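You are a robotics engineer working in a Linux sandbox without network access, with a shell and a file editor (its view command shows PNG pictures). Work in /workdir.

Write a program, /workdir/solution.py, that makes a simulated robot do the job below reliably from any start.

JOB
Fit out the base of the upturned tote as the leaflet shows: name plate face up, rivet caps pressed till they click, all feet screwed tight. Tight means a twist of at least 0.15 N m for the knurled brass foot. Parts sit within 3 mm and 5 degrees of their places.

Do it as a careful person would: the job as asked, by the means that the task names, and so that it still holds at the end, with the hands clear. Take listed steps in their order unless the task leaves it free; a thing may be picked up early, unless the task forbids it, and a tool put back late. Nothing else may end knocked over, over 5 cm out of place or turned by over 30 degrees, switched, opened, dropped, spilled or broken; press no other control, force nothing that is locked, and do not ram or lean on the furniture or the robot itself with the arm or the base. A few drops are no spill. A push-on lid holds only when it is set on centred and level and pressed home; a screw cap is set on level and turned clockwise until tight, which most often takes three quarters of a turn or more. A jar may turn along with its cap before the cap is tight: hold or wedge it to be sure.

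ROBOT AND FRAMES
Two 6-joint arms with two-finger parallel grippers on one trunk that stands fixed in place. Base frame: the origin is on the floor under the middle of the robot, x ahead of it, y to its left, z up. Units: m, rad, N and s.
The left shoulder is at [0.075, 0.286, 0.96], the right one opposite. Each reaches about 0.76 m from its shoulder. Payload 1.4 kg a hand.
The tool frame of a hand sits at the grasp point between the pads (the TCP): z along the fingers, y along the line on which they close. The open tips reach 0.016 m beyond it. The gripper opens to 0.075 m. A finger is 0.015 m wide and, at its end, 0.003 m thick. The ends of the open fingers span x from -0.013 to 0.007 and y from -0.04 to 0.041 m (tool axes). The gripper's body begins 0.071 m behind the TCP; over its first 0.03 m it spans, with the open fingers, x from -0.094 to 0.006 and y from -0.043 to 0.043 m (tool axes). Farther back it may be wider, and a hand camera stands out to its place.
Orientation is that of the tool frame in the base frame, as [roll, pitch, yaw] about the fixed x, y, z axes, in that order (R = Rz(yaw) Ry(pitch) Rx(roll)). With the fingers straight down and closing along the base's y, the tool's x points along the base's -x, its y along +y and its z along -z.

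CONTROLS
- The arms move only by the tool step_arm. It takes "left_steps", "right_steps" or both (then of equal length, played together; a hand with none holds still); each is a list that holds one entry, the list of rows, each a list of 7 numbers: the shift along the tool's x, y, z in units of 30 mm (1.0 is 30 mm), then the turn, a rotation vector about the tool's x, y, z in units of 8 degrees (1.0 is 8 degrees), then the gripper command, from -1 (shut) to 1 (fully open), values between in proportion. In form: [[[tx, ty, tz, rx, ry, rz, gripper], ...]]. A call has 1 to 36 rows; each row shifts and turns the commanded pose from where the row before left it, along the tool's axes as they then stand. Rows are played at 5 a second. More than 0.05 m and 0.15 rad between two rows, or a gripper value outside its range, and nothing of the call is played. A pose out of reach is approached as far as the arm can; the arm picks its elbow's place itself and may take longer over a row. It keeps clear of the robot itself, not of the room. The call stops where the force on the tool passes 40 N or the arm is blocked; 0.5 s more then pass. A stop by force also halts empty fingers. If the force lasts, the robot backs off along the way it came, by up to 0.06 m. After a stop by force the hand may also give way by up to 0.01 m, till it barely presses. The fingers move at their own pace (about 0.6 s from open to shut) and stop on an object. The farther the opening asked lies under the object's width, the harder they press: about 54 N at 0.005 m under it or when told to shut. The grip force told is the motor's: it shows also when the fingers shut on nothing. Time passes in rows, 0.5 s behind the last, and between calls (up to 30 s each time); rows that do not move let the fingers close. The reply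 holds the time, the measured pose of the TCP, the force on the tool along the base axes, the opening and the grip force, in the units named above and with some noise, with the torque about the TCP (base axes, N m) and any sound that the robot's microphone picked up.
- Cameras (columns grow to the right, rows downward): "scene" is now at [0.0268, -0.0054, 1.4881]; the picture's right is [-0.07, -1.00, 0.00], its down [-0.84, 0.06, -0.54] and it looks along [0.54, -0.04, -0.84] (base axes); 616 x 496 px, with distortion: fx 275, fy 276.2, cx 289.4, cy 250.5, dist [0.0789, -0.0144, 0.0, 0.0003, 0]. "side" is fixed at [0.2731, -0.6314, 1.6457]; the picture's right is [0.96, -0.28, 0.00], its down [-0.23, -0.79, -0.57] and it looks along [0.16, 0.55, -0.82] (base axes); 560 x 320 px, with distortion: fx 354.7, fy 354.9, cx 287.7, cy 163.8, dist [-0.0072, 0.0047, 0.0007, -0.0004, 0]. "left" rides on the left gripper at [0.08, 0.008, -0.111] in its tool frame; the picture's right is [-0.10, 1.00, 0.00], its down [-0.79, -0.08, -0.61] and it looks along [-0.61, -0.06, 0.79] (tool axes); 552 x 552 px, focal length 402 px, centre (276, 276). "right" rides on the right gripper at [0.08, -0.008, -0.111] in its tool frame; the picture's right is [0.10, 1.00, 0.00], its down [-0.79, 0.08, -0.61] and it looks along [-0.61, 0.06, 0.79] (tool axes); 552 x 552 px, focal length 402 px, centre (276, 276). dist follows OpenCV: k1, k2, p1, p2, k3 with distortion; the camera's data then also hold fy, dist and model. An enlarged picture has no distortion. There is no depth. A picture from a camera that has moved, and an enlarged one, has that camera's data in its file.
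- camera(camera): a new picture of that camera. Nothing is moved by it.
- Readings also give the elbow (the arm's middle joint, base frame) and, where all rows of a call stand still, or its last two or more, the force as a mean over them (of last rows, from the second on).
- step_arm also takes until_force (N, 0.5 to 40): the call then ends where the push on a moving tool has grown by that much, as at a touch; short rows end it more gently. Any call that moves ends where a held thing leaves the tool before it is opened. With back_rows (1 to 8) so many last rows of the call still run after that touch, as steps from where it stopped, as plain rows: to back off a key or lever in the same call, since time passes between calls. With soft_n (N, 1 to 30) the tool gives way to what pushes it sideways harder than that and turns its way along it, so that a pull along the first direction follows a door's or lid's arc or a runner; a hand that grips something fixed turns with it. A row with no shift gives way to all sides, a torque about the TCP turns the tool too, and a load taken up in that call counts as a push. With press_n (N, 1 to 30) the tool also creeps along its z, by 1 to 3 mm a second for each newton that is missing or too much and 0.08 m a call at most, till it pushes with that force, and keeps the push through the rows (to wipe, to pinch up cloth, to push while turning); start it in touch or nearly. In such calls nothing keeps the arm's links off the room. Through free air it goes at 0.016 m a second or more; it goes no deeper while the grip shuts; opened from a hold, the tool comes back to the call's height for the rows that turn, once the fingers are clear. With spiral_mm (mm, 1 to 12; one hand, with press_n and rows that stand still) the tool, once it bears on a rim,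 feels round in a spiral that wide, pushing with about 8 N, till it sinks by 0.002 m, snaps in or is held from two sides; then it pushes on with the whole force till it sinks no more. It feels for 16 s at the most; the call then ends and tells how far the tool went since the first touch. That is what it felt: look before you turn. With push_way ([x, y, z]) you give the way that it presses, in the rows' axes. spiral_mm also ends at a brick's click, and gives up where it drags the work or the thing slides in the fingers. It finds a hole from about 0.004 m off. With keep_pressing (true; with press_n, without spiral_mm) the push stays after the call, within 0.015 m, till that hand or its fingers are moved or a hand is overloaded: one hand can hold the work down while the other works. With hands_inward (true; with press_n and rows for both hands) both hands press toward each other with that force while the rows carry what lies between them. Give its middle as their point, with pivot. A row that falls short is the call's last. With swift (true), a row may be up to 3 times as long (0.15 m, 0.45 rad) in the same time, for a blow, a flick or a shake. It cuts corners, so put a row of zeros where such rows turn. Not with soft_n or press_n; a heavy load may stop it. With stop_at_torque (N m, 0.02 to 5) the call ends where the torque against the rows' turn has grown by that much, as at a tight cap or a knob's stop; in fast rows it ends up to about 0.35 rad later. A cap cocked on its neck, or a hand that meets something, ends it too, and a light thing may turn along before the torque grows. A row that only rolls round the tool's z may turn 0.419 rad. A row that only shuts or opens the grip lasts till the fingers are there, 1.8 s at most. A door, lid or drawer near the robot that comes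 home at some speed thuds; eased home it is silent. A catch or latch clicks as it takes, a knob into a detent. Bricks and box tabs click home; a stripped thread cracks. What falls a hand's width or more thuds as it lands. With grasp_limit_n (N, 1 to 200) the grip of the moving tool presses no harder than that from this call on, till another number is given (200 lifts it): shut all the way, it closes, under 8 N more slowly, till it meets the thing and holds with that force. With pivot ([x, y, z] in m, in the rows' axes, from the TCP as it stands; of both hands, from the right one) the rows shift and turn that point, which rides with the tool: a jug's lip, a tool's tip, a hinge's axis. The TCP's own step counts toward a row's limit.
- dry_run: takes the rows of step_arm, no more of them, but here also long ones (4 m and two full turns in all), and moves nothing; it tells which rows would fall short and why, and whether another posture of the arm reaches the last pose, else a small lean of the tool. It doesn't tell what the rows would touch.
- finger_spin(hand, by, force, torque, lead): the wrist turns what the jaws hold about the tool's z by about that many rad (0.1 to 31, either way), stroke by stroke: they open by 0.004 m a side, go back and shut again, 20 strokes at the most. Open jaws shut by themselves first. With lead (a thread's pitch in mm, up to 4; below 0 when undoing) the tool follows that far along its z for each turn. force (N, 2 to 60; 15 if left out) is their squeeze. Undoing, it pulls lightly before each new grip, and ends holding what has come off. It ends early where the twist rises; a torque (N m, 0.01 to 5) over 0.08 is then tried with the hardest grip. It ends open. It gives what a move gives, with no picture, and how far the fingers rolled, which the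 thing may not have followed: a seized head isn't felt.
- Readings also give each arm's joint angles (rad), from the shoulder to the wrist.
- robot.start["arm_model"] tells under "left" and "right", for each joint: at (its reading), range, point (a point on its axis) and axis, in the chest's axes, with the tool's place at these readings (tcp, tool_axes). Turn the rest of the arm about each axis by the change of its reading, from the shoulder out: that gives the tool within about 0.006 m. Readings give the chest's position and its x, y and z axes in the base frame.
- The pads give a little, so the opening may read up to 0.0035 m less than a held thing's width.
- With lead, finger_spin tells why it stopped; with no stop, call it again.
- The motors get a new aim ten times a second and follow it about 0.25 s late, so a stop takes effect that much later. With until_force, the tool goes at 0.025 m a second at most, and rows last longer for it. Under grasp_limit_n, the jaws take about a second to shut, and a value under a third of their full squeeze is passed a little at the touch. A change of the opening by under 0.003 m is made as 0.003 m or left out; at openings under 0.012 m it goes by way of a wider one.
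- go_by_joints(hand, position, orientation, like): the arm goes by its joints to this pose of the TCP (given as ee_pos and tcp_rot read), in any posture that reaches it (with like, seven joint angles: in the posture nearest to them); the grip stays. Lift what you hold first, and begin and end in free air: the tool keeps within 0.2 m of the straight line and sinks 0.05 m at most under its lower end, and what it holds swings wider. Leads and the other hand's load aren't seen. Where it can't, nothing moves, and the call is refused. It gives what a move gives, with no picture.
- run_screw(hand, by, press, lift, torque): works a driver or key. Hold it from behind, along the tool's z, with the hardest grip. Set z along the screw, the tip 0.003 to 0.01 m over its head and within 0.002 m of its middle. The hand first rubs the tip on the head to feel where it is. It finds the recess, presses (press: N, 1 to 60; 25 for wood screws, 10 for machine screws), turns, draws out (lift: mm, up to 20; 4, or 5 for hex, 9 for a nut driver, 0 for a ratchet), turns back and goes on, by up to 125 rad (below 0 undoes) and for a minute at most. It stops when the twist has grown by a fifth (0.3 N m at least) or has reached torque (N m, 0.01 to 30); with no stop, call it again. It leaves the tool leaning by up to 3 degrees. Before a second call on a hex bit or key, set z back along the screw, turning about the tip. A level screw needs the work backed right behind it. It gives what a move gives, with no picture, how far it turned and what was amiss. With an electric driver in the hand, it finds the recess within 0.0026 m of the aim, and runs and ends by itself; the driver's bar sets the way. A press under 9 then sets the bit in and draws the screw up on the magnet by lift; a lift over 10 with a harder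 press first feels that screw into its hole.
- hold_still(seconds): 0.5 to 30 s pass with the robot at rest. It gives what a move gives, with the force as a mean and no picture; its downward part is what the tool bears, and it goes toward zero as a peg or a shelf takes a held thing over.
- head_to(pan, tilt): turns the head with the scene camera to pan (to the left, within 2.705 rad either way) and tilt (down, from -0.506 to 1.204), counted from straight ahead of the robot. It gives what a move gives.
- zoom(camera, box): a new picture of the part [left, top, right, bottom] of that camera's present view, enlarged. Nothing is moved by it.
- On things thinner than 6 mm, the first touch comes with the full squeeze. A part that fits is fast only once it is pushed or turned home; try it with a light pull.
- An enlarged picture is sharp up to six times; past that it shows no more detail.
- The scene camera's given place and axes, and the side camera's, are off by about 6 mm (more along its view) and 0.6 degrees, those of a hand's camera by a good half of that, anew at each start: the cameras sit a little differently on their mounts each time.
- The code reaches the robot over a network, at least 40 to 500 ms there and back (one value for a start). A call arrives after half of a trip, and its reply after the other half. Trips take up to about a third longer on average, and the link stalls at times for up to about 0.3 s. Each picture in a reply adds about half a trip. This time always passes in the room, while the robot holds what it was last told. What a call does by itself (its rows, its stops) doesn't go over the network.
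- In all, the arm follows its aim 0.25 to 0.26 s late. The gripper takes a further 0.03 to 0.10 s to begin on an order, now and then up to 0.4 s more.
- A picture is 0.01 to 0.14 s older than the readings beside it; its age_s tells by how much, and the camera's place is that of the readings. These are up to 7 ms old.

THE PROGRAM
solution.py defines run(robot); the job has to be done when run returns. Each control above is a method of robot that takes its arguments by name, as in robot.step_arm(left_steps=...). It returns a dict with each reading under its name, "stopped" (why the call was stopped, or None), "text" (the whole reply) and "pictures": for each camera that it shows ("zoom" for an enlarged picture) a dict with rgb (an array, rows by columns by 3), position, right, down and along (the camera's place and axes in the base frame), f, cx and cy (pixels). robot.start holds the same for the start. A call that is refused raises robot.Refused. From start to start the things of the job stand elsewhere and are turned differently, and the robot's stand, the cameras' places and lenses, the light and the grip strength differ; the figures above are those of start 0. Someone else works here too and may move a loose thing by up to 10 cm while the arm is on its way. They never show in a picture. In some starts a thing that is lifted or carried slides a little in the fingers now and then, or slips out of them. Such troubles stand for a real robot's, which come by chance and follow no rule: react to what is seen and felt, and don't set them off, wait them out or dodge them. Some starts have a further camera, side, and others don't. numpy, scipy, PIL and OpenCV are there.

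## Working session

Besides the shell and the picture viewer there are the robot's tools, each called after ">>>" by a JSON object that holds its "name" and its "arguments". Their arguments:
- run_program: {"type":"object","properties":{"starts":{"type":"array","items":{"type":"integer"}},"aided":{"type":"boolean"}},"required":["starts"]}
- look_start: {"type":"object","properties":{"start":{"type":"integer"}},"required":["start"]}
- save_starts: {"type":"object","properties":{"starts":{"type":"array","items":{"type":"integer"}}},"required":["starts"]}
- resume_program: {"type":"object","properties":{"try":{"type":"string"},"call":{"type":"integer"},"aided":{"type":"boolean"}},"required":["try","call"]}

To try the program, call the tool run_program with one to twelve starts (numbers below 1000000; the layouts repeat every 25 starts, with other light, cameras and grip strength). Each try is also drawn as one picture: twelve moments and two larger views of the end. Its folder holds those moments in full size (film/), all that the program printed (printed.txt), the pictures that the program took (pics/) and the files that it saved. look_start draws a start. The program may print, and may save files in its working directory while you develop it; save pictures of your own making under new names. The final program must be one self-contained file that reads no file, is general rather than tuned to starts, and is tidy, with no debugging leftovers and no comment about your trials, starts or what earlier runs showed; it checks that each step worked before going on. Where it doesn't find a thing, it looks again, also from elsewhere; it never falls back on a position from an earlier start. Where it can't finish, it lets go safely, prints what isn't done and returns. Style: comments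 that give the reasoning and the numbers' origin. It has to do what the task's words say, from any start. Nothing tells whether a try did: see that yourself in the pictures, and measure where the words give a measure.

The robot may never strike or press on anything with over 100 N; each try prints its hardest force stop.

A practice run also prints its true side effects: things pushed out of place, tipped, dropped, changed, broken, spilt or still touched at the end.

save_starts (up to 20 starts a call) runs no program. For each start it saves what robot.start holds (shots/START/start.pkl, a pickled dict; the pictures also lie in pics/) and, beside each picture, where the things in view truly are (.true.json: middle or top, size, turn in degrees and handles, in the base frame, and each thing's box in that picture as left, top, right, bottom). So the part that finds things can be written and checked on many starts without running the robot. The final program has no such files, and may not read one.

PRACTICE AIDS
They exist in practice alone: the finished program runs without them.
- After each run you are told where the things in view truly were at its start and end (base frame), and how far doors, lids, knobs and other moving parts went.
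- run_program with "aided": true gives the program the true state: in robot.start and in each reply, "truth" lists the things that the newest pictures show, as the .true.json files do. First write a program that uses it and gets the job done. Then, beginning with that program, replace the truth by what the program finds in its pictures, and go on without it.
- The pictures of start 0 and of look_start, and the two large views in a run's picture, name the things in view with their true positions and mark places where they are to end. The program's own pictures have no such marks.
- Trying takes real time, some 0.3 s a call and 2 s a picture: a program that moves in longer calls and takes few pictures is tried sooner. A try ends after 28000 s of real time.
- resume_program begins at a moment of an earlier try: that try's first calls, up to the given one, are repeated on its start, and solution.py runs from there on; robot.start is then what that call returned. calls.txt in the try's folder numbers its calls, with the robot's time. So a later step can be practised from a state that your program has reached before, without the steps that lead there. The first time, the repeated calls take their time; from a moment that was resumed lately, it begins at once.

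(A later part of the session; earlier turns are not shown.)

```bash
cd /workdir && cat src/g_parts.py
```

```text
# ---------------------------------------------------------------------------------------------------------------
# The parts, and fitting their outlines to pictures
# ---------------------------------------------------------------------------------------------------------------
def ring(radius, z, x=0.0, y=0.0, n=32):
    angles = np.arange(n) * 2 * np.pi / n
    return np.c_[x + radius * np.cos(angles), y + radius * np.sin(angles), np.full(n, z)]


class Kind:
    """A kind of part. Its frame lies in the middle of its underside, with x along its length."""

    def __init__(self, name, corners, rims, colour, spread, holes=(), face=None):
        self.name = name
        self.corners = np.vstack(corners)       # their convex hull is the part's shape
        self.shown = np.vstack(face or corners)     # and this is what stands out of it in a picture
        self.half, self.height = self.corners[:, :2].max(0), self.corners[:, 2].max()
        self.band = self.corners[self.corners[:, 1] > self.half[1] - 1e-6, 2].max()    # height of its straight side
        self.rims = rims                        # circles (radius, z, x) that show while their face is toward the camera
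        self.colour, self.spread = vec(*colour), vec(*spread)   # of (blue, yellow)
        self.holes = [vec(x, 0, 0) for x in holes]
        self.round = not holes

    def likeness(self, blue, yellow):
        d = (np.stack([blue, yellow], -1) - self.colour) / self.spread
        return 1 / (1 + (d ** 2).sum(-1) ** 2)


def slab(length, width, corner, *heights):
    return [ring(corner, z, sx * (length / 2 - corner), sy * (width / 2 - corner), 16)
            for sx in (-1, 1) for sy in (-1, 1) for z in heights]


def turned(*profile):
    return [ring(radius, z, n=48) for radius, z in profile]


FOOT = Kind("foot", turned((0.011, 0), (0.011, 0.0097), (0.0092, 0.013), (0.0054, 0.0157)), [(0.004, 0, 0), (0.0108, 0, 0)],
            (-1.0, 0.19), (0.75, 0.14))
CAP = Kind("cap", turned((0.0065, 0), (0.007, 0.0006), (0.007, 0.0077), (0.005, 0.010)),
           [(0.005, 0.010, 0), (0.0036, 0, 0), (0.0065, 0, 0)], (0.0, 0.0), (0.2, 0.07))
STUD = Kind("stud", turned((0.003, 0), (0.003, 0.0112), (0.002, 0.0128)), [(0.002, 0.0128, 0)], (0, 0), (1, 1))
POST = Kind("post", turned((0.0025, 0), (0.0025, 0.0074), (0.0016, 0.0091)), [(0.0016, 0.0091, 0)], (0, 0), (1, 1))
# The plate's polished sides mirror what it lies over, so only its face can be told from that.
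PLATE = Kind("plate", slab(0.082, 0.024, 0.005, 0, 0.003), [(0.0033, 0.003, x) for x in (0.031, -0.031)],
             (-0.9, 0.17), (0.55, 0.11), (0.031, -0.031), slab(0.082, 0.024, 0.005, 0.0025))
RUNNER = Kind("runner", slab(0.204, 0.026, 0.008, 0, 0.005), [(0.0037, z, x) for x in (0.086, -0.086) for z in (0, 0.005)],
              (-0.42, -0.11), (0.3, 0.07), (0.086, -0.086))


def finger_mask(view, M, width):
    """The pixels that the fingers and their rail hide. M: the tool in the camera."""
    mask = np.zeros(view.light.shape, np.uint8)
    balls = hand_hull(round(width, 3))
    solid = balls[(balls[:, 3] == 0) & (balls[:, 2] > -0.06), :3]
    for block in (solid[(solid[:, 1] > 0) & (solid[:, 2] > -0.05)], solid[(solid[:, 1] < 0) & (solid[:, 2] > -0.05)],
                  solid[solid[:, 2] < -0.05]):
        cv2.fillConvexPoly(mask, cv2.convexHull(view.pixels(apply(M, block)).round().astype(np.int32)), 1)
    return cv2.dilate(mask, np.ones((int(view.f / 130) * 2 + 1,) * 2))


def outline(kind, view, C):
    """Points (part's frame) on the part's outline and round its holes, and the way out of the part in the picture."""
    loops = [kind.shown[cv2.convexHull(view.pixels(apply(C, kind.shown)).astype(np.float32), returnPoints=False)[:, 0]]]
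    eye = inv(C)[:3, 3]
    loops += [ring(radius, z, x, n=48) for radius, z, x in kind.rims if unit(eye - (x, 0, z))[2] * (1 if z else -1) > 0.1]
    points, normals, rims = [], [], []
    for i, loop in enumerate(loops):
        loop = np.vstack([loop, loop[:1]])
        uv = view.pixels(apply(C, loop))
        steps = np.diff(uv, axis=0)
        length = np.r_[0, np.cumsum(np.linalg.norm(steps, axis=1) + 1e-9)]
        at = (np.arange(n := (24 if i else 48) if kind.round else (12 if i else 120)) + 0.5) / n * length[-1]
        k = np.searchsorted(length, at) - 1
        t = ((at - length[k]) / np.diff(length)[k])[:, None]
        depth = apply(C, loop)[:, 2:]
        t = t * depth[k] / (t * depth[k] + (1 - t) * depth[k + 1])      # even in the picture, not on the part
        across = steps[k, ::-1] * (1, -1) / np.diff(length)[k, None]
        outward = np.sign(((uv[k] - uv.mean(0)) * across).sum(1, keepdims=True)) * (-1 if i else 1)
        points.append(loop[k] * (1 - t) + loop[k + 1] * t)
        normals.append(across * outward)
        rims.append(np.full(n, i > 0))
    return np.vstack(points), np.vstack(normals), np.concatenate(rims)


def edge_profiles(kind, view, uv, normals, rims, offsets):
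    """How much each place along each normal looks like the part's edge; NaN where it is hidden."""
    grid = uv[:, None] + offsets[None, :, None] * normals[:, None]
    blur = max(1.0, view.f / 800)
    at = {d: [view.sample(image, grid + d * blur * normals[:, None]) for image in (view.blue, view.yellow, view.light)]
          for d in (-2, -0.7, 0.7, 2)}
    change = np.sqrt(sum((w * (a - b)) ** 2 for w, a, b in zip((1, 3, 1 if kind.round else 0.4), at[-0.7], at[0.7])))
    if not kind.round:                  # the round parts mirror their surroundings, so any sharp edge may be theirs
        leaving = kind.likeness(*at[-2][:2]) - kind.likeness(*at[2][:2])
        change *= np.clip(np.where(rims[:, None], np.maximum(leaving, 2 * (at[-2][2] - at[2][2])), leaving), 0, 1)
    return change + view.sample(np.where(view.hidden, np.nan, 0).astype(np.float32), grid)


def fit_outline(kind, view, T, covariance, reach):
    """Fits a part near the pose T, searching reach (m) to each side of its outline. Returns the pose, its covariance
    and the share of the visible outline that was found where it should be.

    A seventh unknown lets all edges lie up to 0.04 mm too far out or in, so that size is not trusted blindly for depth.
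    """
    C0 = inv(view.T) @ T
    root = np.diag(np.full(7, 0.00004))
    root[:6, :6] = np.linalg.cholesky(covariance + 1e-14 * np.eye(6))
    u = np.zeros(7)
    for stage, window in enumerate((reach, 0.0015, 0.0008, 0.0005)):
        C = C0 @ nudge(root @ u)
        points, normals, rims = outline(kind, view, C)
        uv, scale = view.pixels(apply(C, points)), view.f / max(C[2, 3], 0.05)
        window = max(window * scale, 2.0)
        offsets = np.linspace(-1.5, 1.5, 61) * window
        profiles = edge_profiles(kind, view, uv, normals, rims, offsets)
        shown = np.isfinite(profiles[:, 27:34]).all(1)
        profiles, expected = np.nan_to_num(profiles), np.zeros(len(uv))
        if stage == 0:                  # first the shift in the picture that suits the whole outline best
            shifts = np.array(list(itertools.product(np.linspace(-window, window, 31), repeat=2)))
            index = np.round(shifts @ normals.T / window * 20 + 30).astype(int)
            soft = np.sqrt(cv2.GaussianBlur(profiles, (7, 1), 0))
            expected = normals @ shifts[soft[np.arange(len(uv)), index].sum(1).argmax()]
            window = max(0.4 * window, 2.0)
        weighted = profiles * np.exp(-0.5 * ((offsets - expected[:, None]) / window) ** 2)
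        near_peak = np.abs(offsets - offsets[weighted.argmax(1), None])
        crest = np.where(near_peak < max(1.5, view.f / 600, 1.1 * (offsets[1] - offsets[0])), profiles, 0) ** 2
        found = (weighted.max(1) > 0.02) & shown
        if found.sum() < 10:
            return T, covariance, 0.0
        edges = uv + normals * (crest @ offsets / (crest.sum(1) + 1e-12))[:, None]

        def misses(u):
            return ((view.pixels(apply(C0 @ nudge(root @ u), points)) - edges) * normals).sum(1) + root[6] @ u * scale

        J = np.array([misses(u + 0.01 * d) - misses(u) for d in np.eye(7)]).T / 0.01
        for _ in range(6):              # Gauss-Newton with Cauchy weights; four neighbouring points count as one
            miss = misses(u)
            noise = max(0.0001 * scale, 0.3, np.median(np.abs(miss[found])))
            weights = found / (noise ** 2 + miss ** 2) / 4
            information = J.T @ (J * weights[:, None]) + np.eye(7)
            u = u - np.linalg.solve(information, J.T @ (weights * miss) + u)
    tolerance = max(0.0004 * scale, 0.7) * (1 if kind.round else 1.8)       # a slab's chamfer shows light or dark
    share = (found & (np.abs(misses(u)) < tolerance)).sum() / max(shown.sum(), len(uv) / 3)
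    return T @ nudge(root @ u), (root @ np.linalg.inv(information) @ root.T)[:6, :6], float(share)


def evidence(kind, view, T):
    """How well a picture bears out the pose T: +1 for an outline that is sharp all round and -1 for none, and as much
    again for the rims, which tell apart postures that have the same outline. Shadows and sheen are not sharp."""
    C = inv(view.T) @ T
    points, normals, rims = outline(kind, view, C)
    offsets = max(0.7, 0.0003 * view.f / max(C[2, 3], 0.05)) * np.arange(-4, 4.1, 0.5)
    profiles = edge_profiles(kind, view, view.pixels(apply(C, points)), normals, rims, offsets)
    sharp = profiles[:, 6:11].max(1) - 1.3 * np.maximum(profiles[:, :4].mean(1), profiles[:, -4:].mean(1))
    score = float(np.nansum(np.clip(sharp / 0.03, 0, 2) - 1) / (~rims).sum())
    for z, way in ((0.0, -1), (kind.height, 1)):    # where an end shows, the underside has a dark bore and the top has none
        face, middle = (np.median(view.sample(view.light, view.project(apply(T, ring(radius, z)))[None]))
                        for radius in (0.0046, 0.0012))
        if way * unit(inv(C)[:3, 3])[2] > 0.3 and np.isfinite(face - middle):
            score -= 1.5 * way * float(np.clip(face - middle - 0.3, -0.3 * (way < 0), 0.3))
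    return score


def present(kind, view, T):
    """Whether a part whose outline fits at T is really there. A round outline also fits the shadow round a bare pin; but
    then the evidence is under -0.4 and at most 0.3 of the inside has the part's colour, against over 0 and 0.7."""
    if not kind.round:
        return True
    uv = view.project(apply(T, ring(0.72 * kind.half[0], kind.band)))[None]
    shown = view.sample(view.hidden.astype(np.float32), uv) == 0
    colour = kind.likeness(view.sample(view.blue, uv), view.sample(view.yellow, uv))[shown]
    return shown.any() and evidence(kind, view, T) + 2 * colour.mean() > 0.8


class Thing:
    """A part, or the tote: its pose T, and the covariance of a small motion in its own axes."""

    def __init__(self, kind, T, *doubt):
        self.kind, self.T, self.covariance = kind, T, np.zeros((6, 6))
        self.loosen(*doubt)

    def loosen(self, shift=0.0, height=0.0, tilt=0.0, spin=0.0):
        """Adds doubt: level shift, height, tilt, and spin about the vertical."""
        R = np.kron(np.eye(2), self.T[:3, :3])
        self.covariance = self.covariance + R.T @ np.diag(vec(shift, shift, height, tilt, tilt, spin) ** 2 + 1e-12) @ R

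    def refine(self, view, reach, least=0.6, feature=None):
        """Takes in a picture of the thing, or of a feature (kind, pose) on it, if enough of the outline fits."""
        kind, at = feature or (self.kind, np.eye(4))
        into, back = adjoint(inv(at)), adjoint(at)
        T, covariance, share = fit_outline(kind, view, self.T @ at, into @ self.covariance @ into.T, reach)
        if share >= least:
            self.T, self.covariance = T @ inv(at), back @ covariance @ back.T
        return share >= least

    @property
    def tilt(self):
        return float(np.arccos(np.clip(self.T[2, 2], -1, 1)))

    @property
    def middle(self):
        return apply(self.T, (0, 0, self.kind.band / 2))
```

```bash
cd /workdir && cat src/h_bench.py
```

```text
# ---------------------------------------------------------------------------------------------------------------
# What stands where, and which grips and stances there are
# ---------------------------------------------------------------------------------------------------------------
def box_round(kind, T, margin=0.002):
    """The upright box round a part."""
    level = flat(0, 0, 0, heading(T))
    corners = apply(inv(level) @ T, kind.corners)
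    low, high = corners.min(0), corners.max(0)
    return box(level @ frame(p=(low + high) / 2), (high - low)[:2] / 2 + margin, low[2] - 0.01, high[2] + margin / 2)


def balls_round(kind, T):
    """Balls that cover a part."""
    reach = kind.half[0] - kind.half[1]
    centres = [(x, 0, kind.height / 2) for x in np.linspace(-reach, reach, 1 + int(reach / 0.008))]
    return np.c_[apply(T, centres), np.full(len(centres), kind.half[1] + 0.001)]


# The leaflet's steps in their order, with the seats on the tote. A foot's seat is where it sits before it is turned.
STEPS = {PLATE: [frame()], CAP: [frame(p=post + PLATE.height * UP) for post in POSTS],
         RUNNER: [frame(p=(0, stud[1], 0)) for stud in STUDS[:2]], FOOT: [frame(p=stud + 0.0085 * UP) for stud in STUDS]}


class Bench:
    def __init__(self):
        self.board = None               # level frame, x along the board's length
        self.tote = None                # a Thing
        self.reserved = []              # boxes round the place that the tote is to be moved to
        self.loose = []                 # Things
        self.fitted = []                # (kind, pose on the tote)
        self.unfinished = False         # whether the last of these has yet to be pressed or screwed home

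    def inside_board(self, p):
        """How far a point lies inside the board's edge."""
        return float((BOARD_HALF - np.abs(apply(inv(self.board), p)[:2])).min())

    def pins(self):
        return [(STUD, frame(p=p)) for p in STUDS] + [(POST, frame(p=p)) for p in POSTS]

    def landmarks(self):
        """The round things whose places on the tote are known: its bare pins, and finished caps and feet."""
        bare = [pin for pin in self.pins() if all(norm((pin[1] - at)[:2, 3]) > 0.01 for kind, at in self.fitted if kind.round)]
        return bare + [(kind, at) for kind, at in self.fitted[:len(self.fitted) - self.unfinished] if kind.round]

    def tote_boxes(self, T, fitted):
        return ([box(T, PLINTH_HALF + 0.002, 0.7, PLINTH_Z), box(T, HANDLES_HALF, 0.7, HANDLES_Z),
                 box(T, TOTE_HALF + (0.002, 0.004), 0.7, T[2, 3])]
                + [box_round(kind, T @ at, 0.001) for kind, at in self.pins() + fitted])

    def fixtures(self):
        return [box(self.board @ frame(p=(x, y, 0)), half, 0.7, top) for x, y, half, top in FIXTURES]

    def small_boxes(self, without=None):
        return self.fixtures() + [box_round(part.kind, part.T) for part in self.loose if part is not without]

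    def boxes(self, without=None, tote=True):
        """What is in a hand's way. One part may be left out: a loose one, or a fitted one by its pose."""
        if self.tote is None:           # till the bench has been seen, nothing on it is taken to be higher than the tote
            return FENCE + [box(flat(0.5, 0, 0, 0), (1, 1), 0.5, TOTE_Z + 0.02)]
        return (FENCE + [box(flat(0.5, 0, 0, 0), (1, 1), 0.5, TABLE_Z), box(self.board, BOARD_HALF, 0.5, BOARD_Z)]
                + self.tote_boxes(self.tote.T, [entry for entry in self.fitted if entry[1] is not without]) * tote
                + self.small_boxes(without))

    def missing(self):
        """The kinds of which not all parts have been found."""
        found = [part.kind for part in self.loose] + [kind for kind, _ in self.fitted]
        return [kind for kind, seats in STEPS.items() if found.count(kind) < len(seats)]

    def taken(self, p):
        """Whether a point lies in a part that is already known, or in a pin."""
        known = [(part.kind, part.T) for part in self.loose]
        known += [(kind, self.tote.T @ at) for kind, at in self.pins() + self.fitted]
        return any(gap(np.r_[p, 0][None], [box_round(kind, T, 0.002)]) < 0.002 for kind, T in known)

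    def behind_tote(self, eyes, points):
        """For each eye and each point, whether the tote stands between them."""
        eyes, points = apply(inv(self.tote.T), eyes)[:, None], apply(inv(self.tote.T), points)
        hidden = False
        for z in (0.005, -0.03, -0.065, -0.1):
            t = (z - points[:, 2:]) / np.maximum(eyes[..., 2:] - points[:, 2:], 1e-3)
            hidden = hidden | (t > 0.0)[..., 0] & (np.abs(points + t * (eyes - points))[..., :2] < TOTE_HALF + 0.004).all(-1)
        return hidden & (points[:, 2] < -0.01)

    def postures(self, kind, T):
        """How a part seen near T may lie, as (how usual that is, orientation, height of what it lies on, doubt of tilt)."""
        inside = self.inside_board(T[:3, 3])
        floors = [TOTE_Z] if T[2, 3] > 0.85 else [BOARD_Z] * (inside > -0.008) + [TABLE_Z] * (inside < 0.002)
        if not kind.round:
            R, on_slats = rot_z(heading(T)), gap(balls_round(kind, T), self.fixtures()) < -0.004
            levels = [REST_Z] if on_slats else floors + [TOTE_Z + pin.height for pin in (POST, STUD) if TOTE_Z in floors]
            # Or one end is propped up by about 12 mm: on a slat, a pin, the plinth or the board's edge.
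            return ([(0.0, R, level, 0.01) for level in levels]
                    + [(-0.1, R @ rot([0, way * 0.006 / kind.half[0], 0]), floor, 0.06) for floor in floors for way in (1, -1)])
        postures = [(0.15, np.eye(3), floor, 0.006) for floor in floors] + [(0.0, rot([np.pi, 0, 0]), floor, 0.006) for floor in floors]
        postures += [(0.0, rot_z(yaw) @ rot([0, tilt, 0]), floors[0], 0.15)      # on its side; a foot also on its shoulder
                     for yaw in YAWS[::3] for tilt in rad([92, 116] if kind is FOOT else [95])]
        if -0.02 < inside < 0.006:      # with one side on the board and the other on the table, a foot leans by 33 degrees
            p = apply(inv(self.board), T[:3, 3])
            axis = np.argmin(BOARD_HALF - np.abs(p[:2]))
            postures.append((0.05, rot(np.cross(UP, self.board[:3, axis]) * np.sign(p[axis]) * rad(33)), TABLE_Z, 0.08))
        return postures

    def recognise(self, kind, view, near):
        """(evidence, Thing) for the posture that best suits a picture of a part whose middle is seen toward near."""
        eye = view.T[:3, 3]

        def onto(T, floor, sized=False):
            # Along the line of sight. Once its size has told the distance (to 3 mm), a flat view's 1.5 mm of error in
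            # height must not override that, and more of the way is made straight up or down.
            ray, up = unit(apply(T, (0, 0, kind.height / 2)) - eye), floor - lowest(kind, T)
            share = 1 / (1 + sized * (0.5 / ray[2]) ** 2)
            return shifted(T, up * (share * ray / ray[2] + (1 - share) * UP))

        results = []
        for reach in (0.014, 0.006):    # the second round starts from the best of the first
            for usual, R, floor, tilt in self.postures(kind, near):
                part = Thing(kind, onto(frame(R, near[:3, 3] - R[:, 2] * kind.height / 2), floor), reach / 2, 0.003, tilt,
                             tilt if kind.round else 0.03)
                T, _, share = fit_outline(kind, view, part.T, part.covariance, reach)
                score = evidence(kind, view, T) if kind.round else 2.2 * share - 0.9
                score += usual - ((lowest(kind, T) - floor) / (0.006 if tilt > 0.05 and not kind.round else 0.015)) ** 2
                R = T[:3, :3] if tilt > 0.05 else R if kind.round else rot_z(heading(T))
                height = 0.0005 + abs(lowest(kind, T) - floor) / 2
                results.append((score, Thing(kind, onto(frame(R, T[:3, 3]), floor, True), 0.001, height, tilt / 2, tilt / 2)))
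            best = max(results, key=lambda result: result[0])
            near = best[1].T @ frame(p=(0, 0, kind.height / 2))
        return best


HOVER = 0.028                           # every grip and every placing is come down to from this much higher
CLEAR = 0.005                           # between each open finger and the part
LEANS = rad(np.arange(-30, 46, 5))      # beyond these the finger rail or the camera would touch what the part lies on
YAWS = rad(np.arange(-180, 180, 10))


def opening(kind):
    return 2 * (kind.half[1] + CLEAR)


def lean_cost(lean):
    """Leaning costs a little, and more once the camera's view gets too flat to show distance well."""
    return 0.3 * abs(lean) + 4 * max(0.0, lean - rad(25)) ** 2 + 4 * max(0.0, -lean - rad(20)) ** 2


def lean_in_hand(H):
    """The lean that the hand must have for a part that lies at H in it to be upright."""
    return float(np.arctan2(-H[0, 2], -H[2, 2]))


def lowest(kind, T):
    return float(apply(T, kind.corners)[:, 2].min())


def round_grip(kind, T, R):
    """Where a hand turned as R grips a round part at T: with the part's straight side as far inside the pads as can be,
    while the fingertips stay 1.5 mm off the floor and would not keep the part from being stood on its underside."""
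    middle = apply(T, (0, 0, kind.band / 2))
    x, deep = np.meshgrid(np.arange(-0.005, 0.0061, 0.00025), np.arange(0.0005, 0.0051, 0.00025))
    limits = [(-R[2], middle[2] - lowest(kind, T) - 0.0015)]
    if -0.4 < T[2, 2] < 0.9:
        limits.append((-R.T @ T[:3, 2], kind.band / 2 + 0.0015))
    beyond = np.max([(side - x) * down[0] + deep * down[2] - room for down, room in limits for side in (-0.006, 0.007)], 0)
    best = np.argmax(np.minimum(0.007 - x, x + 0.006) * deep - np.maximum(beyond, 0))
    return frame(R, middle - R @ vec(x.flat[best], 0, TIP_Z - deep.flat[best]))


def squared(kind, H):
    """How a part at H comes to lie when the pads close on it: midway between them and, if round, square to them."""
    middle = frame(p=(0.0 if kind.round else inv(H)[0, 3], 0, kind.band / 2))
    M = H @ middle
    turn = rot(np.cross(H[:3, 2], unit(H[:3, 2] * (1, 0, 1)))) if kind.round else np.eye(3)
    return frame(turn @ M[:3, :3], M[:3, 3] * (1, 0, 1)) @ inv(middle)


def slab_grip(kind, R, offset, under):
    """The tool in the frame of a plate or runner: its higher fingertip reaches that far under the underside."""
    corner = vec(np.interp(-R[2, 0], (-0.25, 0.25), (-0.006, 0.007)), 0, TIP_Z)
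    dip = min((R @ vec(x, 0, TIP_Z))[2] for x in (-0.006, 0.007))
    p = vec(offset, 0, 0) - R @ corner
    return frame(R, (p[0], p[1], -under - dip - kind.half[1] * abs(R[2, 1])))


def strain(arm, P, width, boxes):
    """The cost of working at the tool pose P, come down to from above: infinite if out of reach or room, else it grows
    with a nearly straight elbow, a joint near its end, earlier setbacks there, and things close by. The fingertips may
    brush what is below."""
    q = arm.solve(P, margin=0.06)
    if q is None or gap(arm_hull(arm, q, width, caution=0.06) + (0, 0, 0.0015, 0), boxes) < 0:
        return np.inf
    over = arm.solve(shifted(P, HOVER * UP), q)
    body = np.c_[apply(P, [(-0.044, 0, z) for z in (-0.03, -0.09, -0.15)]), [0.075] * 3]
    if over is None or gap(body, FENCE[:1]) < 0:    # the controls keep the hand's body about 65 mm from the robot's deck
        return np.inf
    to_end = np.minimum(q - arm.limits[0], arm.limits[1] - q)[[3, 4, 5]].min()
    setbacks = sum(norm(unnudge(inv(P) @ other) / np.repeat((0.08, 0.5), 3)) < 1 for other in arm.setbacks)
    return (1.5 * max(0.0, 0.95 - min(q[2], over[2])) + 2 * max(0.0, 0.25 - to_end) + 0.7 * setbacks
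            + 0.4 * (gap(arm_hull(arm, q, width, caution=0.15), boxes) < 0))


def cheapest(options, cost):
    """(total cost, option) of the best of the options (own cost, option), or (inf, None)."""
    best = (np.inf, None)
    for own, option in sorted(options, key=lambda entry: entry[0]):
        if own >= best[0]:
            break
        total = own + cost(*option)
        if total < best[0]:
            best = (total, option)
    return best


def on_floor(kind, P, floor):
    """The tool pose P, raised if need be for the open fingertips to stay 1 mm over the floor; and by how much."""
    reach = opening(kind) / 2 + 0.003
    short = max(0.0, floor + 0.001 - apply(P, [(x, y, TIP_Z) for x in (-0.006, 0.007) for y in (-reach, reach)])[:, 2].min())
    return shifted(P, short * UP), short


def seat_stance(arm, kind, H, seat, tote, boxes):
    """(cost, pose on the tote) for setting a part that lies at H in the hand onto its seat, turned as is easiest."""
    if abs(lean_in_hand(H)) > rad(48):
        return np.inf, None
    turns = YAWS if kind.round else (0.0, np.pi)
    rolls = (0.0,) if kind.round else rad([0, -5, 5])       # the holes are wide enough for a slab to go on a little askew

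    def cost(S):
        P, short = on_floor(kind, tote @ S @ inv(H), tote[2, 3])
        return np.inf if short > 0.0065 else 60 * short + strain(arm, P, opening(kind), boxes)

    # Parts fit either way round, but the name reads as in the leaflet if the plate is not turned about.
    total, option = cheapest([(3 * abs(roll) + (kind is PLATE and turn > 0), (seat @ frame(rot_z(turn) @ rot([roll, 0, 0])),))
                              for turn in turns for roll in rolls], cost)
    return total + lean_cost(lean_in_hand(H)), option and option[0]


def grips(kind, T):
    """(cost, grip) of the ways to take a part that lies at T. A grip gives the tool's pose for the part's pose."""
    if kind.round:
        for yaw, lean in itertools.product(YAWS, LEANS):
            R = attitude(yaw, lean)
            askew = abs(R[:, 1] @ T[:3, 2])         # the pads want the part's axis square to their closing line
            if askew < (0.3 if abs(T[2, 2]) > 0.7 else 0.15):
                yield lean_cost(lean) + 4 * askew, functools.partial(round_grip, kind, R=R)
        return
    floor = max([TABLE_Z] + [z for z in (BOARD_Z, TOTE_Z) if z < lowest(kind, T) + 0.003])
    # A runner is best taken somewhat toward the camera's end, which brings that end and its hole into the picture.
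    offsets = ({0.035: 0.0, 0.065: 0.4, 0.0: 0.6, -0.035: 0.9, -0.065: 1.2, 0.088: 1.4, -0.088: 1.8} if kind is RUNNER
               else {0.0: 0.0, 0.028: 1.5, -0.028: 1.5})
    for back, (offset, cost) in itertools.product((0, np.pi), offsets.items()):
        x = -offset * np.cos(back)
        under = min(0.0025, apply(T, (x, 0, 0))[2] - floor - 0.0005)
        for lean, tilt in itertools.product(LEANS, rad([0, -5, 5, -10, 10] if under > 0.002 else [0])):
            G = slab_grip(kind, attitude(back, lean, tilt), x, under)
            yield cost + lean_cost(lean) + 4 * abs(tilt), lambda T, G=G: T @ G


def stroke(arm, foot, boxes):
    """(cost, lean, first yaw, last yaw) of the best clockwise stroke on a foot; the longer and more upright the better."""
    azimuth = np.arctan2(*(foot[:3, 3] - arm.base)[1::-1])
    yaws = azimuth + YAWS[::-1]
    best = (np.inf, None, None, None)
    for lean in sorted(LEANS[3:-1], key=abs):
        if lean_cost(lean) + 1 > best[0]:
            break
        G = inv(foot) @ round_grip(FOOT, foot, attitude(0, lean))
        costs = np.array([strain(arm, foot @ frame(rot_z(yaw)) @ G, opening(FOOT), boxes) for yaw in yaws])
        for first, steps in itertools.product(range(len(yaws)), range(3, 16)):
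            if first + steps < len(yaws):
                cost = lean_cost(lean) + np.sqrt(15 / steps) + costs[first:first + steps + 1].max()
                best = min(best, (cost, lean, yaws[first], yaws[first + steps]), key=lambda entry: entry[0])
    return best


class Plan:
    """The best way to get a part to a seat: straight there, or first to a free spot on the mat. That serves to pass it to
    the other arm, to take it anew at a better lean, and to turn it over, since the hand can lean through 75 degrees
    between taking and setting down: from upside down onto its side, and from its side onto its underside."""
    DETOUR = 1.5                        # the cost of setting a part down and taking it again

    def __init__(self, boxes, bench, part, seat):
        self.boxes, self.bench, self.part, self.kind, self.seat = boxes, bench, part, part.kind, seat
        self.known = {}

    def recall(self, work, arm, H):
        key = work.__name__, arm, round(lean_in_hand(H) / rad(2.5)) if self.kind.round else H.round(3).tobytes()
            self.known[key] = work(arm, H)
        return self.known[key][0]

    def seating(self, arm, H):
        return seat_stance(arm, self.kind, H, self.seat, self.bench.tote.T, self.boxes[arm])

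    def taking(self, T, onward):
        """(cost, (arm, grip)) of the best way to take the part at T and go on with it."""
        def cost(arm, grip):
            P = grip(T)
            own = strain(arm, P, opening(self.kind), self.boxes[arm])
            return own + self.recall(onward, arm, squared(self.kind, inv(P) @ T)) if np.isfinite(own) else own

        near = [arm for arm in self.boxes if norm((T[:3, 3] - arm.base)[:2]) < 0.67 + self.kind.half[0]]
        return cheapest([(own, (arm, grip)) for own, grip in grips(self.kind, T) for arm in near], cost)

    def spots(self):
        """(cost from there on, pose) of some roomy places on the mat, in easy reach of the arm nearest to the seat."""
        bench, kind = self.bench, self.kind
        things = bench.tote_boxes(bench.tote.T, []) + bench.reserved + bench.small_boxes(self.part)
        goal = (bench.tote.T @ self.seat)[:3, 3]
        bases = sorted((arm.base for arm in self.boxes), key=lambda base: norm(base - goal))
        places = []
        for x, y, yaw in itertools.product(np.arange(-0.33, 0.34, 0.03), np.arange(-0.12, 0.13, 0.03),
                                           [0.0] if kind.round else rad([0, 30, -30])):
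            T = bench.board @ flat(x, y, 0, yaw)
            balls = balls_round(kind, T)
            room = min(gap(balls, things), 0.03 + min(bench.inside_board(p) for p in balls[:, :3]) - kind.half[1])
            seating, fetching = (norm((T[:3, 3] - base)[:2]) for base in (bases[0], min(bases, key=lambda b: norm(b - self.part.T[:3, 3]))))
            if room > 0.035 or not kind.round and room > 0.012:
                places.append((3 * abs(seating - 0.36) + 3 * abs(fetching - 0.36) + 10 * max(0.0, 0.08 - room), T))
        chosen = []
        for own, T in sorted(places, key=lambda place: place[0]):
            if len(chosen) < 6 and all(norm(unnudge(inv(T) @ other) * (1, 1, 1, 0, 0, 0.1)) > 0.05 for _, other in chosen):
                chosen.append((own / 3 + self.taking(T, self.seating)[0], T))
        return chosen

    def resting(self, arm, H):
        """(cost, the part's pose) for setting it down."""
        kind, options = self.kind, []

        def cost(S, again):
            P, short = on_floor(kind, S @ inv(H), BOARD_Z)
            if short > 0.006:
                return np.inf
            total = 100 * short + strain(arm, P, opening(kind), self.boxes[arm])
            if again is not None and np.isfinite(total):
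                total += min(2.0, strain(arm, round_grip(kind, S, again), opening(kind), self.boxes[arm]))
            return total

        for onward, spot in self.spots:
            if not kind.round:
                options += [(onward, (spot @ flat(0, 0, 0, turn), None)) for turn in (0, np.pi)]
                continue
            for lean in LEANS:
                tilt = wrap(lean - lean_in_hand(H))
                quarters = int(abs(tilt) > rad(45)) + int(abs(tilt) > rad(125))     # the steady posture that it tips into
                own = onward + 0.2 * lean_cost(lean) + 2 * abs(abs(tilt) - quarters * np.pi / 2) + 1.5 * self.DETOUR * quarters
                for yaw in YAWS[::2]:
                    S = frame(attitude(yaw, lean) @ H[:3, :3], spot[:3, 3])
                    again = attitude(yaw, LEANS[-1 if tilt > 0 else 0]) if quarters else None
                    options.append((own, (shifted(S, (BOARD_Z - lowest(kind, S)) * UP), again)))
        total, option = cheapest(options, cost)
        return self.DETOUR + total, option and option[0]

    def going_on(self, arm, H):
        """(cost, (whether to the seat, pose on the tote or on the mat)) for a part that lies at H in the hand."""
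        cost, S = self.seating(arm, H)
        detour = self.resting(arm, H) if cost > self.DETOUR + 1 else (np.inf, None)
        return (cost, (True, S)) if cost <= detour[0] else (detour[0], (False, detour[1]))
```

```bash
cd /workdir && cat src/i_hands.py src/i_survey.py
```

```text
# ---------------------------------------------------------------------------------------------------------------
# Moving and looking with one arm at a time
# ---------------------------------------------------------------------------------------------------------------
# Drawn back beside the trunk, out of the other arm's way and out of the scene camera's view of the bench.
PARKED = vec(-0.6, -0.25, 1.93, 1.46, 1.57, -0.6)
FINGERTIPS = [vec(0, 0, TIP_Z)]
STILL = np.eye(4)


class Hands(Rig):
    def __init__(self, robot):
        super().__init__(robot)
        self.bench = Bench()
        self.working = self.arms["left"]
        self.aim = None                 # the arm and tool pose last reached for
        self.held = None                # the part in the working hand, with its pose in the tool's frame when gripped
        self.H = None                   # its pose there when last seen
        self.last_eye = None            # the arm and camera pose from which the tote was last seen

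    def obstacles(self, arm, without=None, tote=True):
        other = next(a for a in self.arms.values() if a is not arm)
        balls = arm_hull(other, PARKED, JAW_OPEN)[:-4]
        low, high = (balls[:, :3] - balls[:, 3:]).min(0), (balls[:, :3] + balls[:, 3:]).max(0)
        return self.bench.boxes(without, tote) + [box(frame(p=(low + high) / 2), (high - low) / 2, low[2], high[2])]

    @staticmethod
    def angles(arm, P, seed):
        q = arm.solve(P, seed, margin=-0.12)
        if q is None:
            raise Trouble("a pose is out of reach")
        return q

    def go(self, arm, path):
        """Takes the tool through true poses, the first of which is where it is."""
        self.ease_off(arm)
        angles = [arm.q]
        for P in path:
            angles.append(self.angles(arm, P, angles[-1]))
        stopped = self.follow(arm, angles[1:])
        if stopped:
            raise Trouble(f"a move was stopped: {stopped}")

    def rise(self, arm, height=HOVER, step=0.01):
        self.go(arm, line(arm.tool, shifted(arm.tool, height * UP), step))

    def travel(self, arm, q):
        for other in self.arms.values():
            if other is not arm and q is not PARKED:
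                self.park(other)
        self.working = arm
        load = [balls_round(self.held.kind, self.H)] if self.held else []
        path = plan_route(arm, q, self.obstacles(arm), arm.width, load)
        if path is None:
            raise Trouble("there is no free way")
        stopped = self.follow(arm, path)
        if stopped:
            raise Trouble(f"the way was cut short: {stopped}")

    def park(self, arm):
        if np.abs(arm.q - PARKED).max() > 0.2:
            self.travel(arm, PARKED)

    def reach_for(self, arm, P):
        self.aim = arm, P
        q = arm.solve(P, margin=0.02)
        if q is None:
            raise Trouble("a pose is out of reach")
        self.travel(arm, q)
        self.settle(arm, P, 0.003, 0.004)

    def settle(self, arm, P, level=0.001, height=0.0015, points=FINGERTIPS):
        """Adds what is missing to the command until the points (tool's frame) lie as they do at P, within tolerances for
        sideways and for height. Each move scatters by 0.5 mm, so the later rounds do not chase all that is missing. A hand
        that gets no nearer is held up by something, and adding more would push that away."""
        far = np.inf
        for share in (1.0, 1.0, 0.7, 0.6, 0.6):
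            now = arm.tool
            miss, turn = apply(P, points) - apply(now, points), rotvec(P[:3, :3] @ now[:3, :3].T)
            if np.linalg.norm(miss[:, :2], axis=1).max() < level and abs(miss[:, 2].mean()) < height and norm(turn) < 0.02:
                return
            before, far = far, norm(miss.mean(0))
            if far > max(0.005, 0.7 * before):
                self.go(arm, line(now, shifted(now, -min(1.0, 0.01 / far) * miss.mean(0)), 0.01))
                raise Trouble("the hand is held up")
            self.go(arm, line(now, frame(rot(share * turn) @ now[:3, :3], now[:3, 3] + share * (P - now)[:3, 3]), 0.01))

    def jaws(self, arm, width, **options):
        self.play(arm, [STILL] * 3, [width] * 2, **options)

    def bear(self, arm, steps, point=(0, 0, 0), pull=(0, 0, 0), **options):
        """Plays steps (tool pose, downward force at a point of the tool). The soft joints would turn a plain push
        downward into a slide sideways, so each joint is told just what it will give under that force."""
        path = [arm.q if arm.command is None else arm.command]
        for P, force in steps:
            q = self.angles(arm, P, arm.q)
            path.append(q + arm.give(q, apply(P, point), pull - force * UP))
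        arm.command = path[-1]
        return self.follow(arm, path, 0.015, 0.1, **options)

    def ease_off(self, arm):
        if arm.command is not None:
            self.bear(arm, [(arm.tool, 0.0)])
            arm.command = None

    def look_at(self, arm, kind, T, margin):
        """A picture from the hand, enlarged round a part if that is small and wholly in view."""
        camera = arm.tool @ arm.camera_in_tool
        X = apply(inv(camera) @ T, (0, 0, kind.height / 2))
        focal, size = arm.lens
        uv, half = X[:2] / X[2] * focal + size / 2, max(size / 12, (kind.half[0] + margin) * focal / X[2])
        if not kind.round or np.abs(uv - size / 2).max() > size / 2 or half > size / 3:
            return self.look(arm.hand)
        uv = np.clip(uv, half, size - half)
        return self.look(arm.hand, [*(uv - half), *(uv + half)])

    @staticmethod
    def gripping(arm, kind):
        return -0.0045 < arm.width - 2 * kind.half[1] < 0.004

    def see_held(self, arm, view=None):
        """Measures how the part lies in the hand. Each picture is weighed against how it was gripped, not against the
        pictures before, which all err alike. If it is not there, it has slid or swung round the pads."""
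        part, kind = self.held, self.held.kind
        if not self.gripping(arm, kind):
            raise Trouble(f"the {kind.name} is not in the hand")
        view = view if view and not kind.round else self.look_at(arm, kind, arm.tool @ self.H, 0.010)
        tool = view.T @ inv(arm.camera_in_tool)
        T, covariance, share = fit_outline(kind, view, tool @ part.T, part.covariance, 0.002)
        if share < 0.8:
            loose = Thing(kind, part.T, 0.003, 0.003, 0.05, 0.05)
            pads = frame(p=(0, 0, TIP_Z - 0.002))
            fits = [fit_outline(kind, view, tool @ pads @ frame(rot([0, swing, 0])) @ inv(pads) @ self.H, loose.covariance, 0.006)
                    for swing in (0, 0.1, -0.1, 0.2, -0.2, 0.35, -0.35)]
            best = max(fits, key=lambda fit: fit[2])
            if best[2] > share + 0.1:
                T, covariance, share = best
                part.T, part.covariance = inv(tool) @ T, covariance
                part.loosen(0.0005, 0.0005, 0.02, 0.02)
        if share < 0.5:
            raise Trouble(f"the {kind.name} cannot be made out in the hand")
        self.H = inv(tool) @ T
        self.note("held", round(share, 2), self.H[:3, 3], round(np.degrees(lean_in_hand(self.H)), 1))

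    def see_tote(self, arm):
        """Measures the tote as the arm finds it from where it stands now: by its seam, then by each pin or fitted part.
        What was seen from close by before still counts; what is left of the arm's error grows with the way since."""
        view, tote = self.look(arm.hand), self.bench.tote
        way = 1.0 if not self.last_eye or self.last_eye[0] is not arm else norm(view.T[:3, 3] - self.last_eye[1][:3, 3])
        self.last_eye = arm, view.T
        if way > 0.05:
            tote = self.bench.tote = Thing(None, flat(*tote.T[:2, 3], TOTE_Z, heading(tote.T)), 0.002, 0.0008, 0.004, 0.012)
        else:
            tote.loosen(0.0004 + 0.015 * way, 0.0003 + 0.01 * way, 0.002, 0.002)
        bare = view.hidden.copy()
        if self.held:
            corners = view.project(apply(arm.tool @ self.H, self.held.kind.corners))
            cv2.fillConvexPoly(view.hidden, cv2.convexHull(corners.round().astype(np.int32)), 1)
        seam = SEAM.fit(view, inv(view.T) @ tote.T)
        if seam:
            into_camera = adjoint(seam[0])
            information = into_camera.T @ seam[1] @ into_camera
            tote.covariance = np.linalg.inv(np.linalg.inv(tote.covariance) + information)
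            tote.T = tote.T @ nudge(tote.covariance @ information @ unnudge(inv(tote.T) @ view.T @ seam[0]))
        marks = sorted(self.bench.landmarks(), key=lambda mark: norm((tote.T @ mark[1])[:3, 3] - view.T[:3, 3]))
        found = sum(tote.refine(view, 0.002 + 0.002 * (not seam and way > 0.05), 0.75, mark) for mark in marks)
        view.hidden = bare
        self.note('tote', seam and seam[2], int(found), np.sqrt(np.diag(tote.covariance)))
        if not seam and not found and way > 0.05:
            raise Trouble("the tote is not where it was")
        return view


# ---------------------------------------------------------------------------------------------------------------
# Finding the bench, and calibrating on it
# ---------------------------------------------------------------------------------------------------------------
def corners_of(T, half):
    return apply(T, [(x * half[0], y * half[1], 0) for x in (-1, 1) for y in (-1, 1)])


class Survey(Hands):
    def enlarge(self, whole, points):
        """An enlarged picture from the scene camera round some points. Whole is its plain picture."""
        uv, size = whole.project(points), vec(*whole.light.shape[::-1])
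        return self.look("scene", [*np.clip(uv.min(0), 0, size - 20), *np.clip(uv.max(0), 20, size)])

    def learn_cast(self, camera, view):
        """The mat's colour, against what it is without a cast."""
        grid = np.stack(np.meshgrid(np.arange(-0.33, 0.33, 0.01), np.arange(-0.12, 0.12, 0.01), [0.0]), -1)[:, :, 0]
        uv = view.project(apply(self.calibration.place(0), grid))
        blue, yellow, hidden = (view.sample(image.astype(np.float32), uv) for image in (view.blue, view.yellow, view.hidden))
        shown = hidden == 0
        if camera not in self.casts and shown.sum() > 100:
            mat = shown & (blue > np.percentile(blue[shown], 85) - 0.12)
            self.casts[camera] = np.median(blue[mat]) - 0.25, np.median(yellow[mat]) - 0.04
            view.balance(self.casts[camera])

    def take_places(self):
        self.bench.board, self.bench.tote = self.calibration.place(0), Thing(None, self.calibration.place(1))

    def overview(self, pan=-0.1, tilt=1.0):
        for arm in self.arms.values():
            self.park(arm)
        self.call("head_to", pan=pan, tilt=tilt)
        return self.look("scene")

    @staticmethod
    def leather_patch(whole):
        """Roughly where the tote is. The patch takes in its upper band, and so is centred 11 mm under the face."""
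        leather = np.clip((-whole.blue - 0.55) / 0.25, 0, 1)
        return shifted(next(patches(whole, leather, TOTE_Z - 0.011, TOTE_HALF + 0.003, 0.003))[1], 0.011 * UP)

    def find_bench(self):
        """Finds the mat and the tote with the scene camera: first as patches of colour, then by their edges."""
        calibration = self.calibration
        for pan, tilt in ((-0.1, 1.0), (0.1, 1.1), (-0.25, 0.9)):
            whole = self.overview(pan, tilt)
            blue = patches(whole, np.clip((whole.blue + 0.4) / 0.5, 0, 1), BOARD_Z, MAT_HALF, 0.004)
            mat = next(T for _, T in blue if T[0, 3] > 0.28)        # any nearer, it would lie on the robot's bluish deck
            calibration.places[0] = mat[0, 3], mat[1, 3], heading(mat)
            self.learn_cast("scene", whole)
            tote = self.leather_patch(whole)
            calibration.places[1] = tote[0, 3], tote[1, 3], heading(tote)
            calibration.views = []
            calibration.measure(self.enlarge(whole, corners_of(mat, MAT_HALF + 0.03)), 0.02, 0)
            calibration.measure(self.enlarge(whole, corners_of(tote, TOTE_HALF + 0.03)), 0, 0.012)
            self.note("bench", [(fit[0], fit[3]) for view in calibration.views for fit in view.fits], calibration.places.copy())
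            if all(view.fits and view.fits[0][3] >= 3 for view in calibration.views):
                calibration.update()
                return self.take_places()
        raise Trouble("the board or the tote cannot be found")

    def find_tote(self, whole):
        """Looks whether the tote is still in its place, and if not, where it is now."""
        before = self.bench.tote.T
        for T in (before, self.leather_patch(whole)):
            view = self.enlarge(whole, corners_of(T, TOTE_HALF + 0.03))
            seam = SEAM.fit(view, inv(view.T) @ T, 0.012)
            if seam and seam[2] >= 3:
                T = view.T @ seam[0]
                middle = view.on_level(view.project(T[:3, 3]), TOTE_Z)
                self.bench.tote = Thing(None, flat(*middle, heading(before) + wrap(heading(T) - heading(before), np.pi)))
                self.last_eye = None
                return

    def stances(self):
        """(arm, joint angles, camera's pose) drawn from all over the arms' reach, to choose views from."""
        draw, stances = np.random.default_rng(0).uniform, []
        for arm in list(self.arms.values()) * 2500:
            radius, inward, z, yaw, lean = draw((0.16, -0.5, 0.80, -2.2, -0.45), (0.62, 1.1, 1.06, 2.2, 0.8))
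            azimuth = -np.sign(arm.base[1]) * inward
            P = frame(attitude(azimuth + yaw, lean), (*(arm.base[:2] + radius * rot_z(azimuth)[:2, 0]), z))
            q = arm.solve(P, margin=0.12)
            if q is not None:
                stances.append((arm, q, P @ arm.camera_in_tool))
        return stances

    def in_sight(self, cameras, points):
        """For each pose of a hand's camera and each point: whether it shows, from no flatter than 30 degrees. The open
        fingers and their rail hide what lies under 0.17 of the focal length above the picture's middle, but for a gap."""
        rays = points - cameras[:, None, :3, 3]
        x, y, z = np.moveaxis(rays @ cameras[:, :3, :3], -1, 0)
        free = (np.abs(x) < 0.62 * z) & (y > -0.62 * z) & (y < np.where(np.abs(x) < 0.17 * z, 0.3, -0.17) * z)
        steep = -rays[..., 2] > 0.5 * np.linalg.norm(rays, axis=-1)
        return free & steep & ~self.bench.behind_tote(cameras[:, :3, 3], points)

    def go_to_view(self, merits):
        """Takes the best stance that is clear of everything, and returns its arm and its place in the list."""
        for i in np.argsort(-merits)[:300]:
            arm, q, _ = self.stances[i]
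            if np.isfinite(merits[i]) and gap(arm_hull(arm, q, JAW_OPEN), self.obstacles(arm)) > 0.025:
                if plan_route(arm, q, self.obstacles(arm), JAW_OPEN) is not None:
                    self.travel(arm, q)
                    self.jaws(arm, JAW_OPEN)
                    return arm, i
        return None, None

    def viewpoints(self, arm):
        """Stances well clear of everything, each with what its views of the mat and the seam would tell of the arm."""
        boxes, options = self.obstacles(arm), []
        for _, q, camera in [stance for stance in self.stances if stance[0] is arm][:900]:
            if q[2] < 0.7 or gap(arm_hull(arm, q, JAW_OPEN), boxes) < 0.05:
                continue
            eye, J, told = camera[:3, 3], Calibration.sensitivity(stance_at(arm, q), camera), []
            for i, target in enumerate(Calibration.TARGETS):
                points = apply(self.calibration.place(i), target.points[:, 1:])
                X = apply(inv(camera), points)
                marks = np.c_[target.points[:, 0], X[:, :2] / X[:, 2:]][self.in_sight(camera[None], points)[0]]
                told.append(J.T @ target.information(marks, inv(camera) @ self.calibration.place(i), arm.lens[0]) @ J)
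            rays = apply(camera @ inv(arm.camera_in_tool), [TIP_CORNER + (0, y, 0) for y in (-0.05, 0.05)]) - eye
            ground, face = (eye + rays * (z - eye[2]) / np.minimum(rays[:, 2:], -1e-3) for z in (TABLE_Z, TOTE_Z))
            on_leather = (np.abs(apply(inv(self.bench.tote.T), face)[:, :2]) < TOTE_HALF - 0.01).all(1)
            on_wood = [self.bench.inside_board(p) < -0.02 and 0.25 < p[0] < 0.7 and -0.6 < p[1] < 0.4 for p in ground]
            if (on_leather | on_wood & ~self.bench.behind_tote(eye[None], ground)[0]).all():
                told[1] += np.diag([0] * 10 + [1e7] * 3 + [0] * 3)      # the fingertips will show, to 0.3 mm
            options.append((q, told[0], told[0] + told[1]))
        return options

    def calibrate(self, arm):
        """Looks from eight stances or more, each time from the one that tells most. The first three go by the mat alone,
        since the tote has a second seam 2 cm under the first, which an arm that is 5 degrees off would mistake for it."""
        calibration, options = self.calibration, self.viewpoints(arm)
        columns = calibration.COLUMNS[arm.hand]
        self.jaws(arm, JAW_OPEN)
        for k in range(14):
            doubt = calibration.covariance[columns, columns]
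            gains = [np.linalg.slogdet(np.eye(16) + doubt @ option[1 if k < 3 else 2])[1] for option in options]
            try:
                self.travel(arm, options.pop(int(np.argmax(gains)))[0])
            except Trouble:
                continue
            self.call("hold_still", seconds=0.5)
            view = self.look(arm.hand)
            self.learn_cast(arm.hand, view)
            rays = fingertips(view, inv(arm.camera_in_tool), arm.width)
            if rays is not None:
                calibration.tips.append((arm, arm.width, rays))
            calibration.measure(view, *((0.025, 0) if k < 3 else (0.02, 0.01)))
            calibration.update()
            self.note("view", k, [(fit[0], fit[3]) for fit in view.fits], rays is not None, round(max(gains), 1))
            if k >= 7 and any(tip[0] is arm for tip in calibration.tips):
                break
        for reach in (0.008, 0.004):
            for view in calibration.views:
                calibration.measure(view, reach * 1.5, reach)
            calibration.update()
        self.take_places()

    def clues(self, view):
        """(contrast, kind, pose) of the patches in a picture that have the colour and size of a missing part."""
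        bench, clues = self.bench, []
        for kind in bench.missing():
            image = cv2.morphologyEx(kind.likeness(view.blue, view.yellow).astype(np.float32), cv2.MORPH_OPEN, np.ones((3, 3)))
            for floor in (BOARD_Z if kind.round else REST_Z, TOTE_Z):
                found = patches(view, image, floor + kind.height / 2, kind.half * (0.7 if kind.round else 0.95),
                                0.0015 if kind.round else 0.003)
                for contrast, T in itertools.islice(itertools.takewhile(lambda patch: patch[0] > 0.2, found), 30):
                    x, y, _ = apply(inv(bench.board), T[:3, 3])
                    over_tote = (np.abs(apply(inv(bench.tote.T), T[:3, 3])[:2]) < TOTE_HALF).all()
                    if (over_tote if floor == TOTE_Z else abs(x) < 0.5 and -0.215 < y < 0.24
                            and not bench.behind_tote(view.T[None, :3, 3], T[None, :3, 3]).any()):
                        clues.append((contrast, kind, T))
        return clues

    def merits(self, kind, T):
        """How well each stance shows a part at T: wholly, from close by and at a slant. And the directions of sight."""
        cameras = np.array([camera for _, _, camera in self.stances])
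        rays = T[:3, 3] - cameras[:, :3, 3]
        distance = np.linalg.norm(rays, axis=1)
        merits = (-5 * np.abs(distance - 0.15 - kind.half[0] / 2) - np.abs(rays[:, 2] / distance + 0.75)
                  - [0.1 * np.abs(q - arm.q).max() for arm, q, _ in self.stances])
        merits[~self.in_sight(cameras, corners_of(T, kind.half + 0.008)).all(1)] = -np.inf
        return merits, rays / distance[:, None]

    def inspect(self, kind, T):
        """Looks closely at a place where a part's middle may lie, from a second side if in doubt."""
        merits, sights = self.merits(kind, shifted(T, -kind.height / 2 * UP))
        best = (-1.0, None)
        for _ in range(2):
            arm, i = self.go_to_view(merits)
            if arm is None:
                break
            result = self.bench.recognise(kind, self.look_at(arm, kind, shifted(T, -kind.height / 2 * UP), 0.018), T)
            self.note("inspect", kind.name, arm.hand, round(result[0], 2), result[1].T[:3, 3], round(np.degrees(result[1].tilt)))
            best = max(best, result, key=lambda result: result[0])
            if not 0.25 < best[0] < 0.85:
                break
            merits += np.minimum(np.linalg.norm(sights - sights[i], axis=1), 0.6)
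        if best[0] > 0.6 and not self.bench.taken(best[1].middle):
            self.bench.loose.append(best[1])

    def search(self):
        """Looks for the missing parts: with the scene camera, then with the hands where the tote has hidden the most.
        The longer a part stays missing, the fainter the clues that are followed up."""
        bench, cameras = self.bench, np.array([camera for _, _, camera in self.stances])
        whole = self.overview()
        self.find_tote(whole)
        view = self.enlarge(whole, corners_of(bench.board, BOARD_HALF + 0.08))
        grid = apply(bench.board, list(itertools.product(np.arange(-0.46, 0.47, 0.02), np.arange(-0.2, 0.23, 0.02), [0.003])))
        unseen = np.array([1.0 if bench.inside_board(p) > -0.04 else 0.2 for p in grid])
        unseen *= np.where(bench.behind_tote(view.T[None, :3, 3], grid)[0], 1, 0.03)
        clues, tried, shown = [], [], None
        for least in (0.42, 0.42, 0.42, 0.36, 0.36, 0.3, 0.3, 0.25, 0.25, 0.2):
            clues += self.clues(view)
            for contrast, kind, T in sorted(clues, key=lambda clue: -clue[0]):
                fresh = all(other is not kind or norm(T[:2, 3] - p) > 0.012 or contrast > was + 0.15 for was, other, p in tried)
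                if contrast > least and kind in bench.missing() and fresh and not bench.taken(T[:3, 3]):
                    tried.append((contrast, kind, T[:2, 3]))
                    self.inspect(kind, T)
            if not bench.missing():
                return
            if shown is None:
                shown = np.vstack([self.in_sight(some, grid) & (np.linalg.norm(grid - some[:, None, :3, 3], axis=-1) < 0.42)
                                   for some in np.array_split(cameras, 20)])
            arm, i = self.go_to_view(shown @ unseen)
            if arm is None:
                return
            self.note("search", arm.hand, round(shown[i] @ unseen, 1), round(shown.any(0) @ unseen, 1))
            unseen *= np.where(shown[i], 0.1, 1)
            view = self.look(arm.hand)
```

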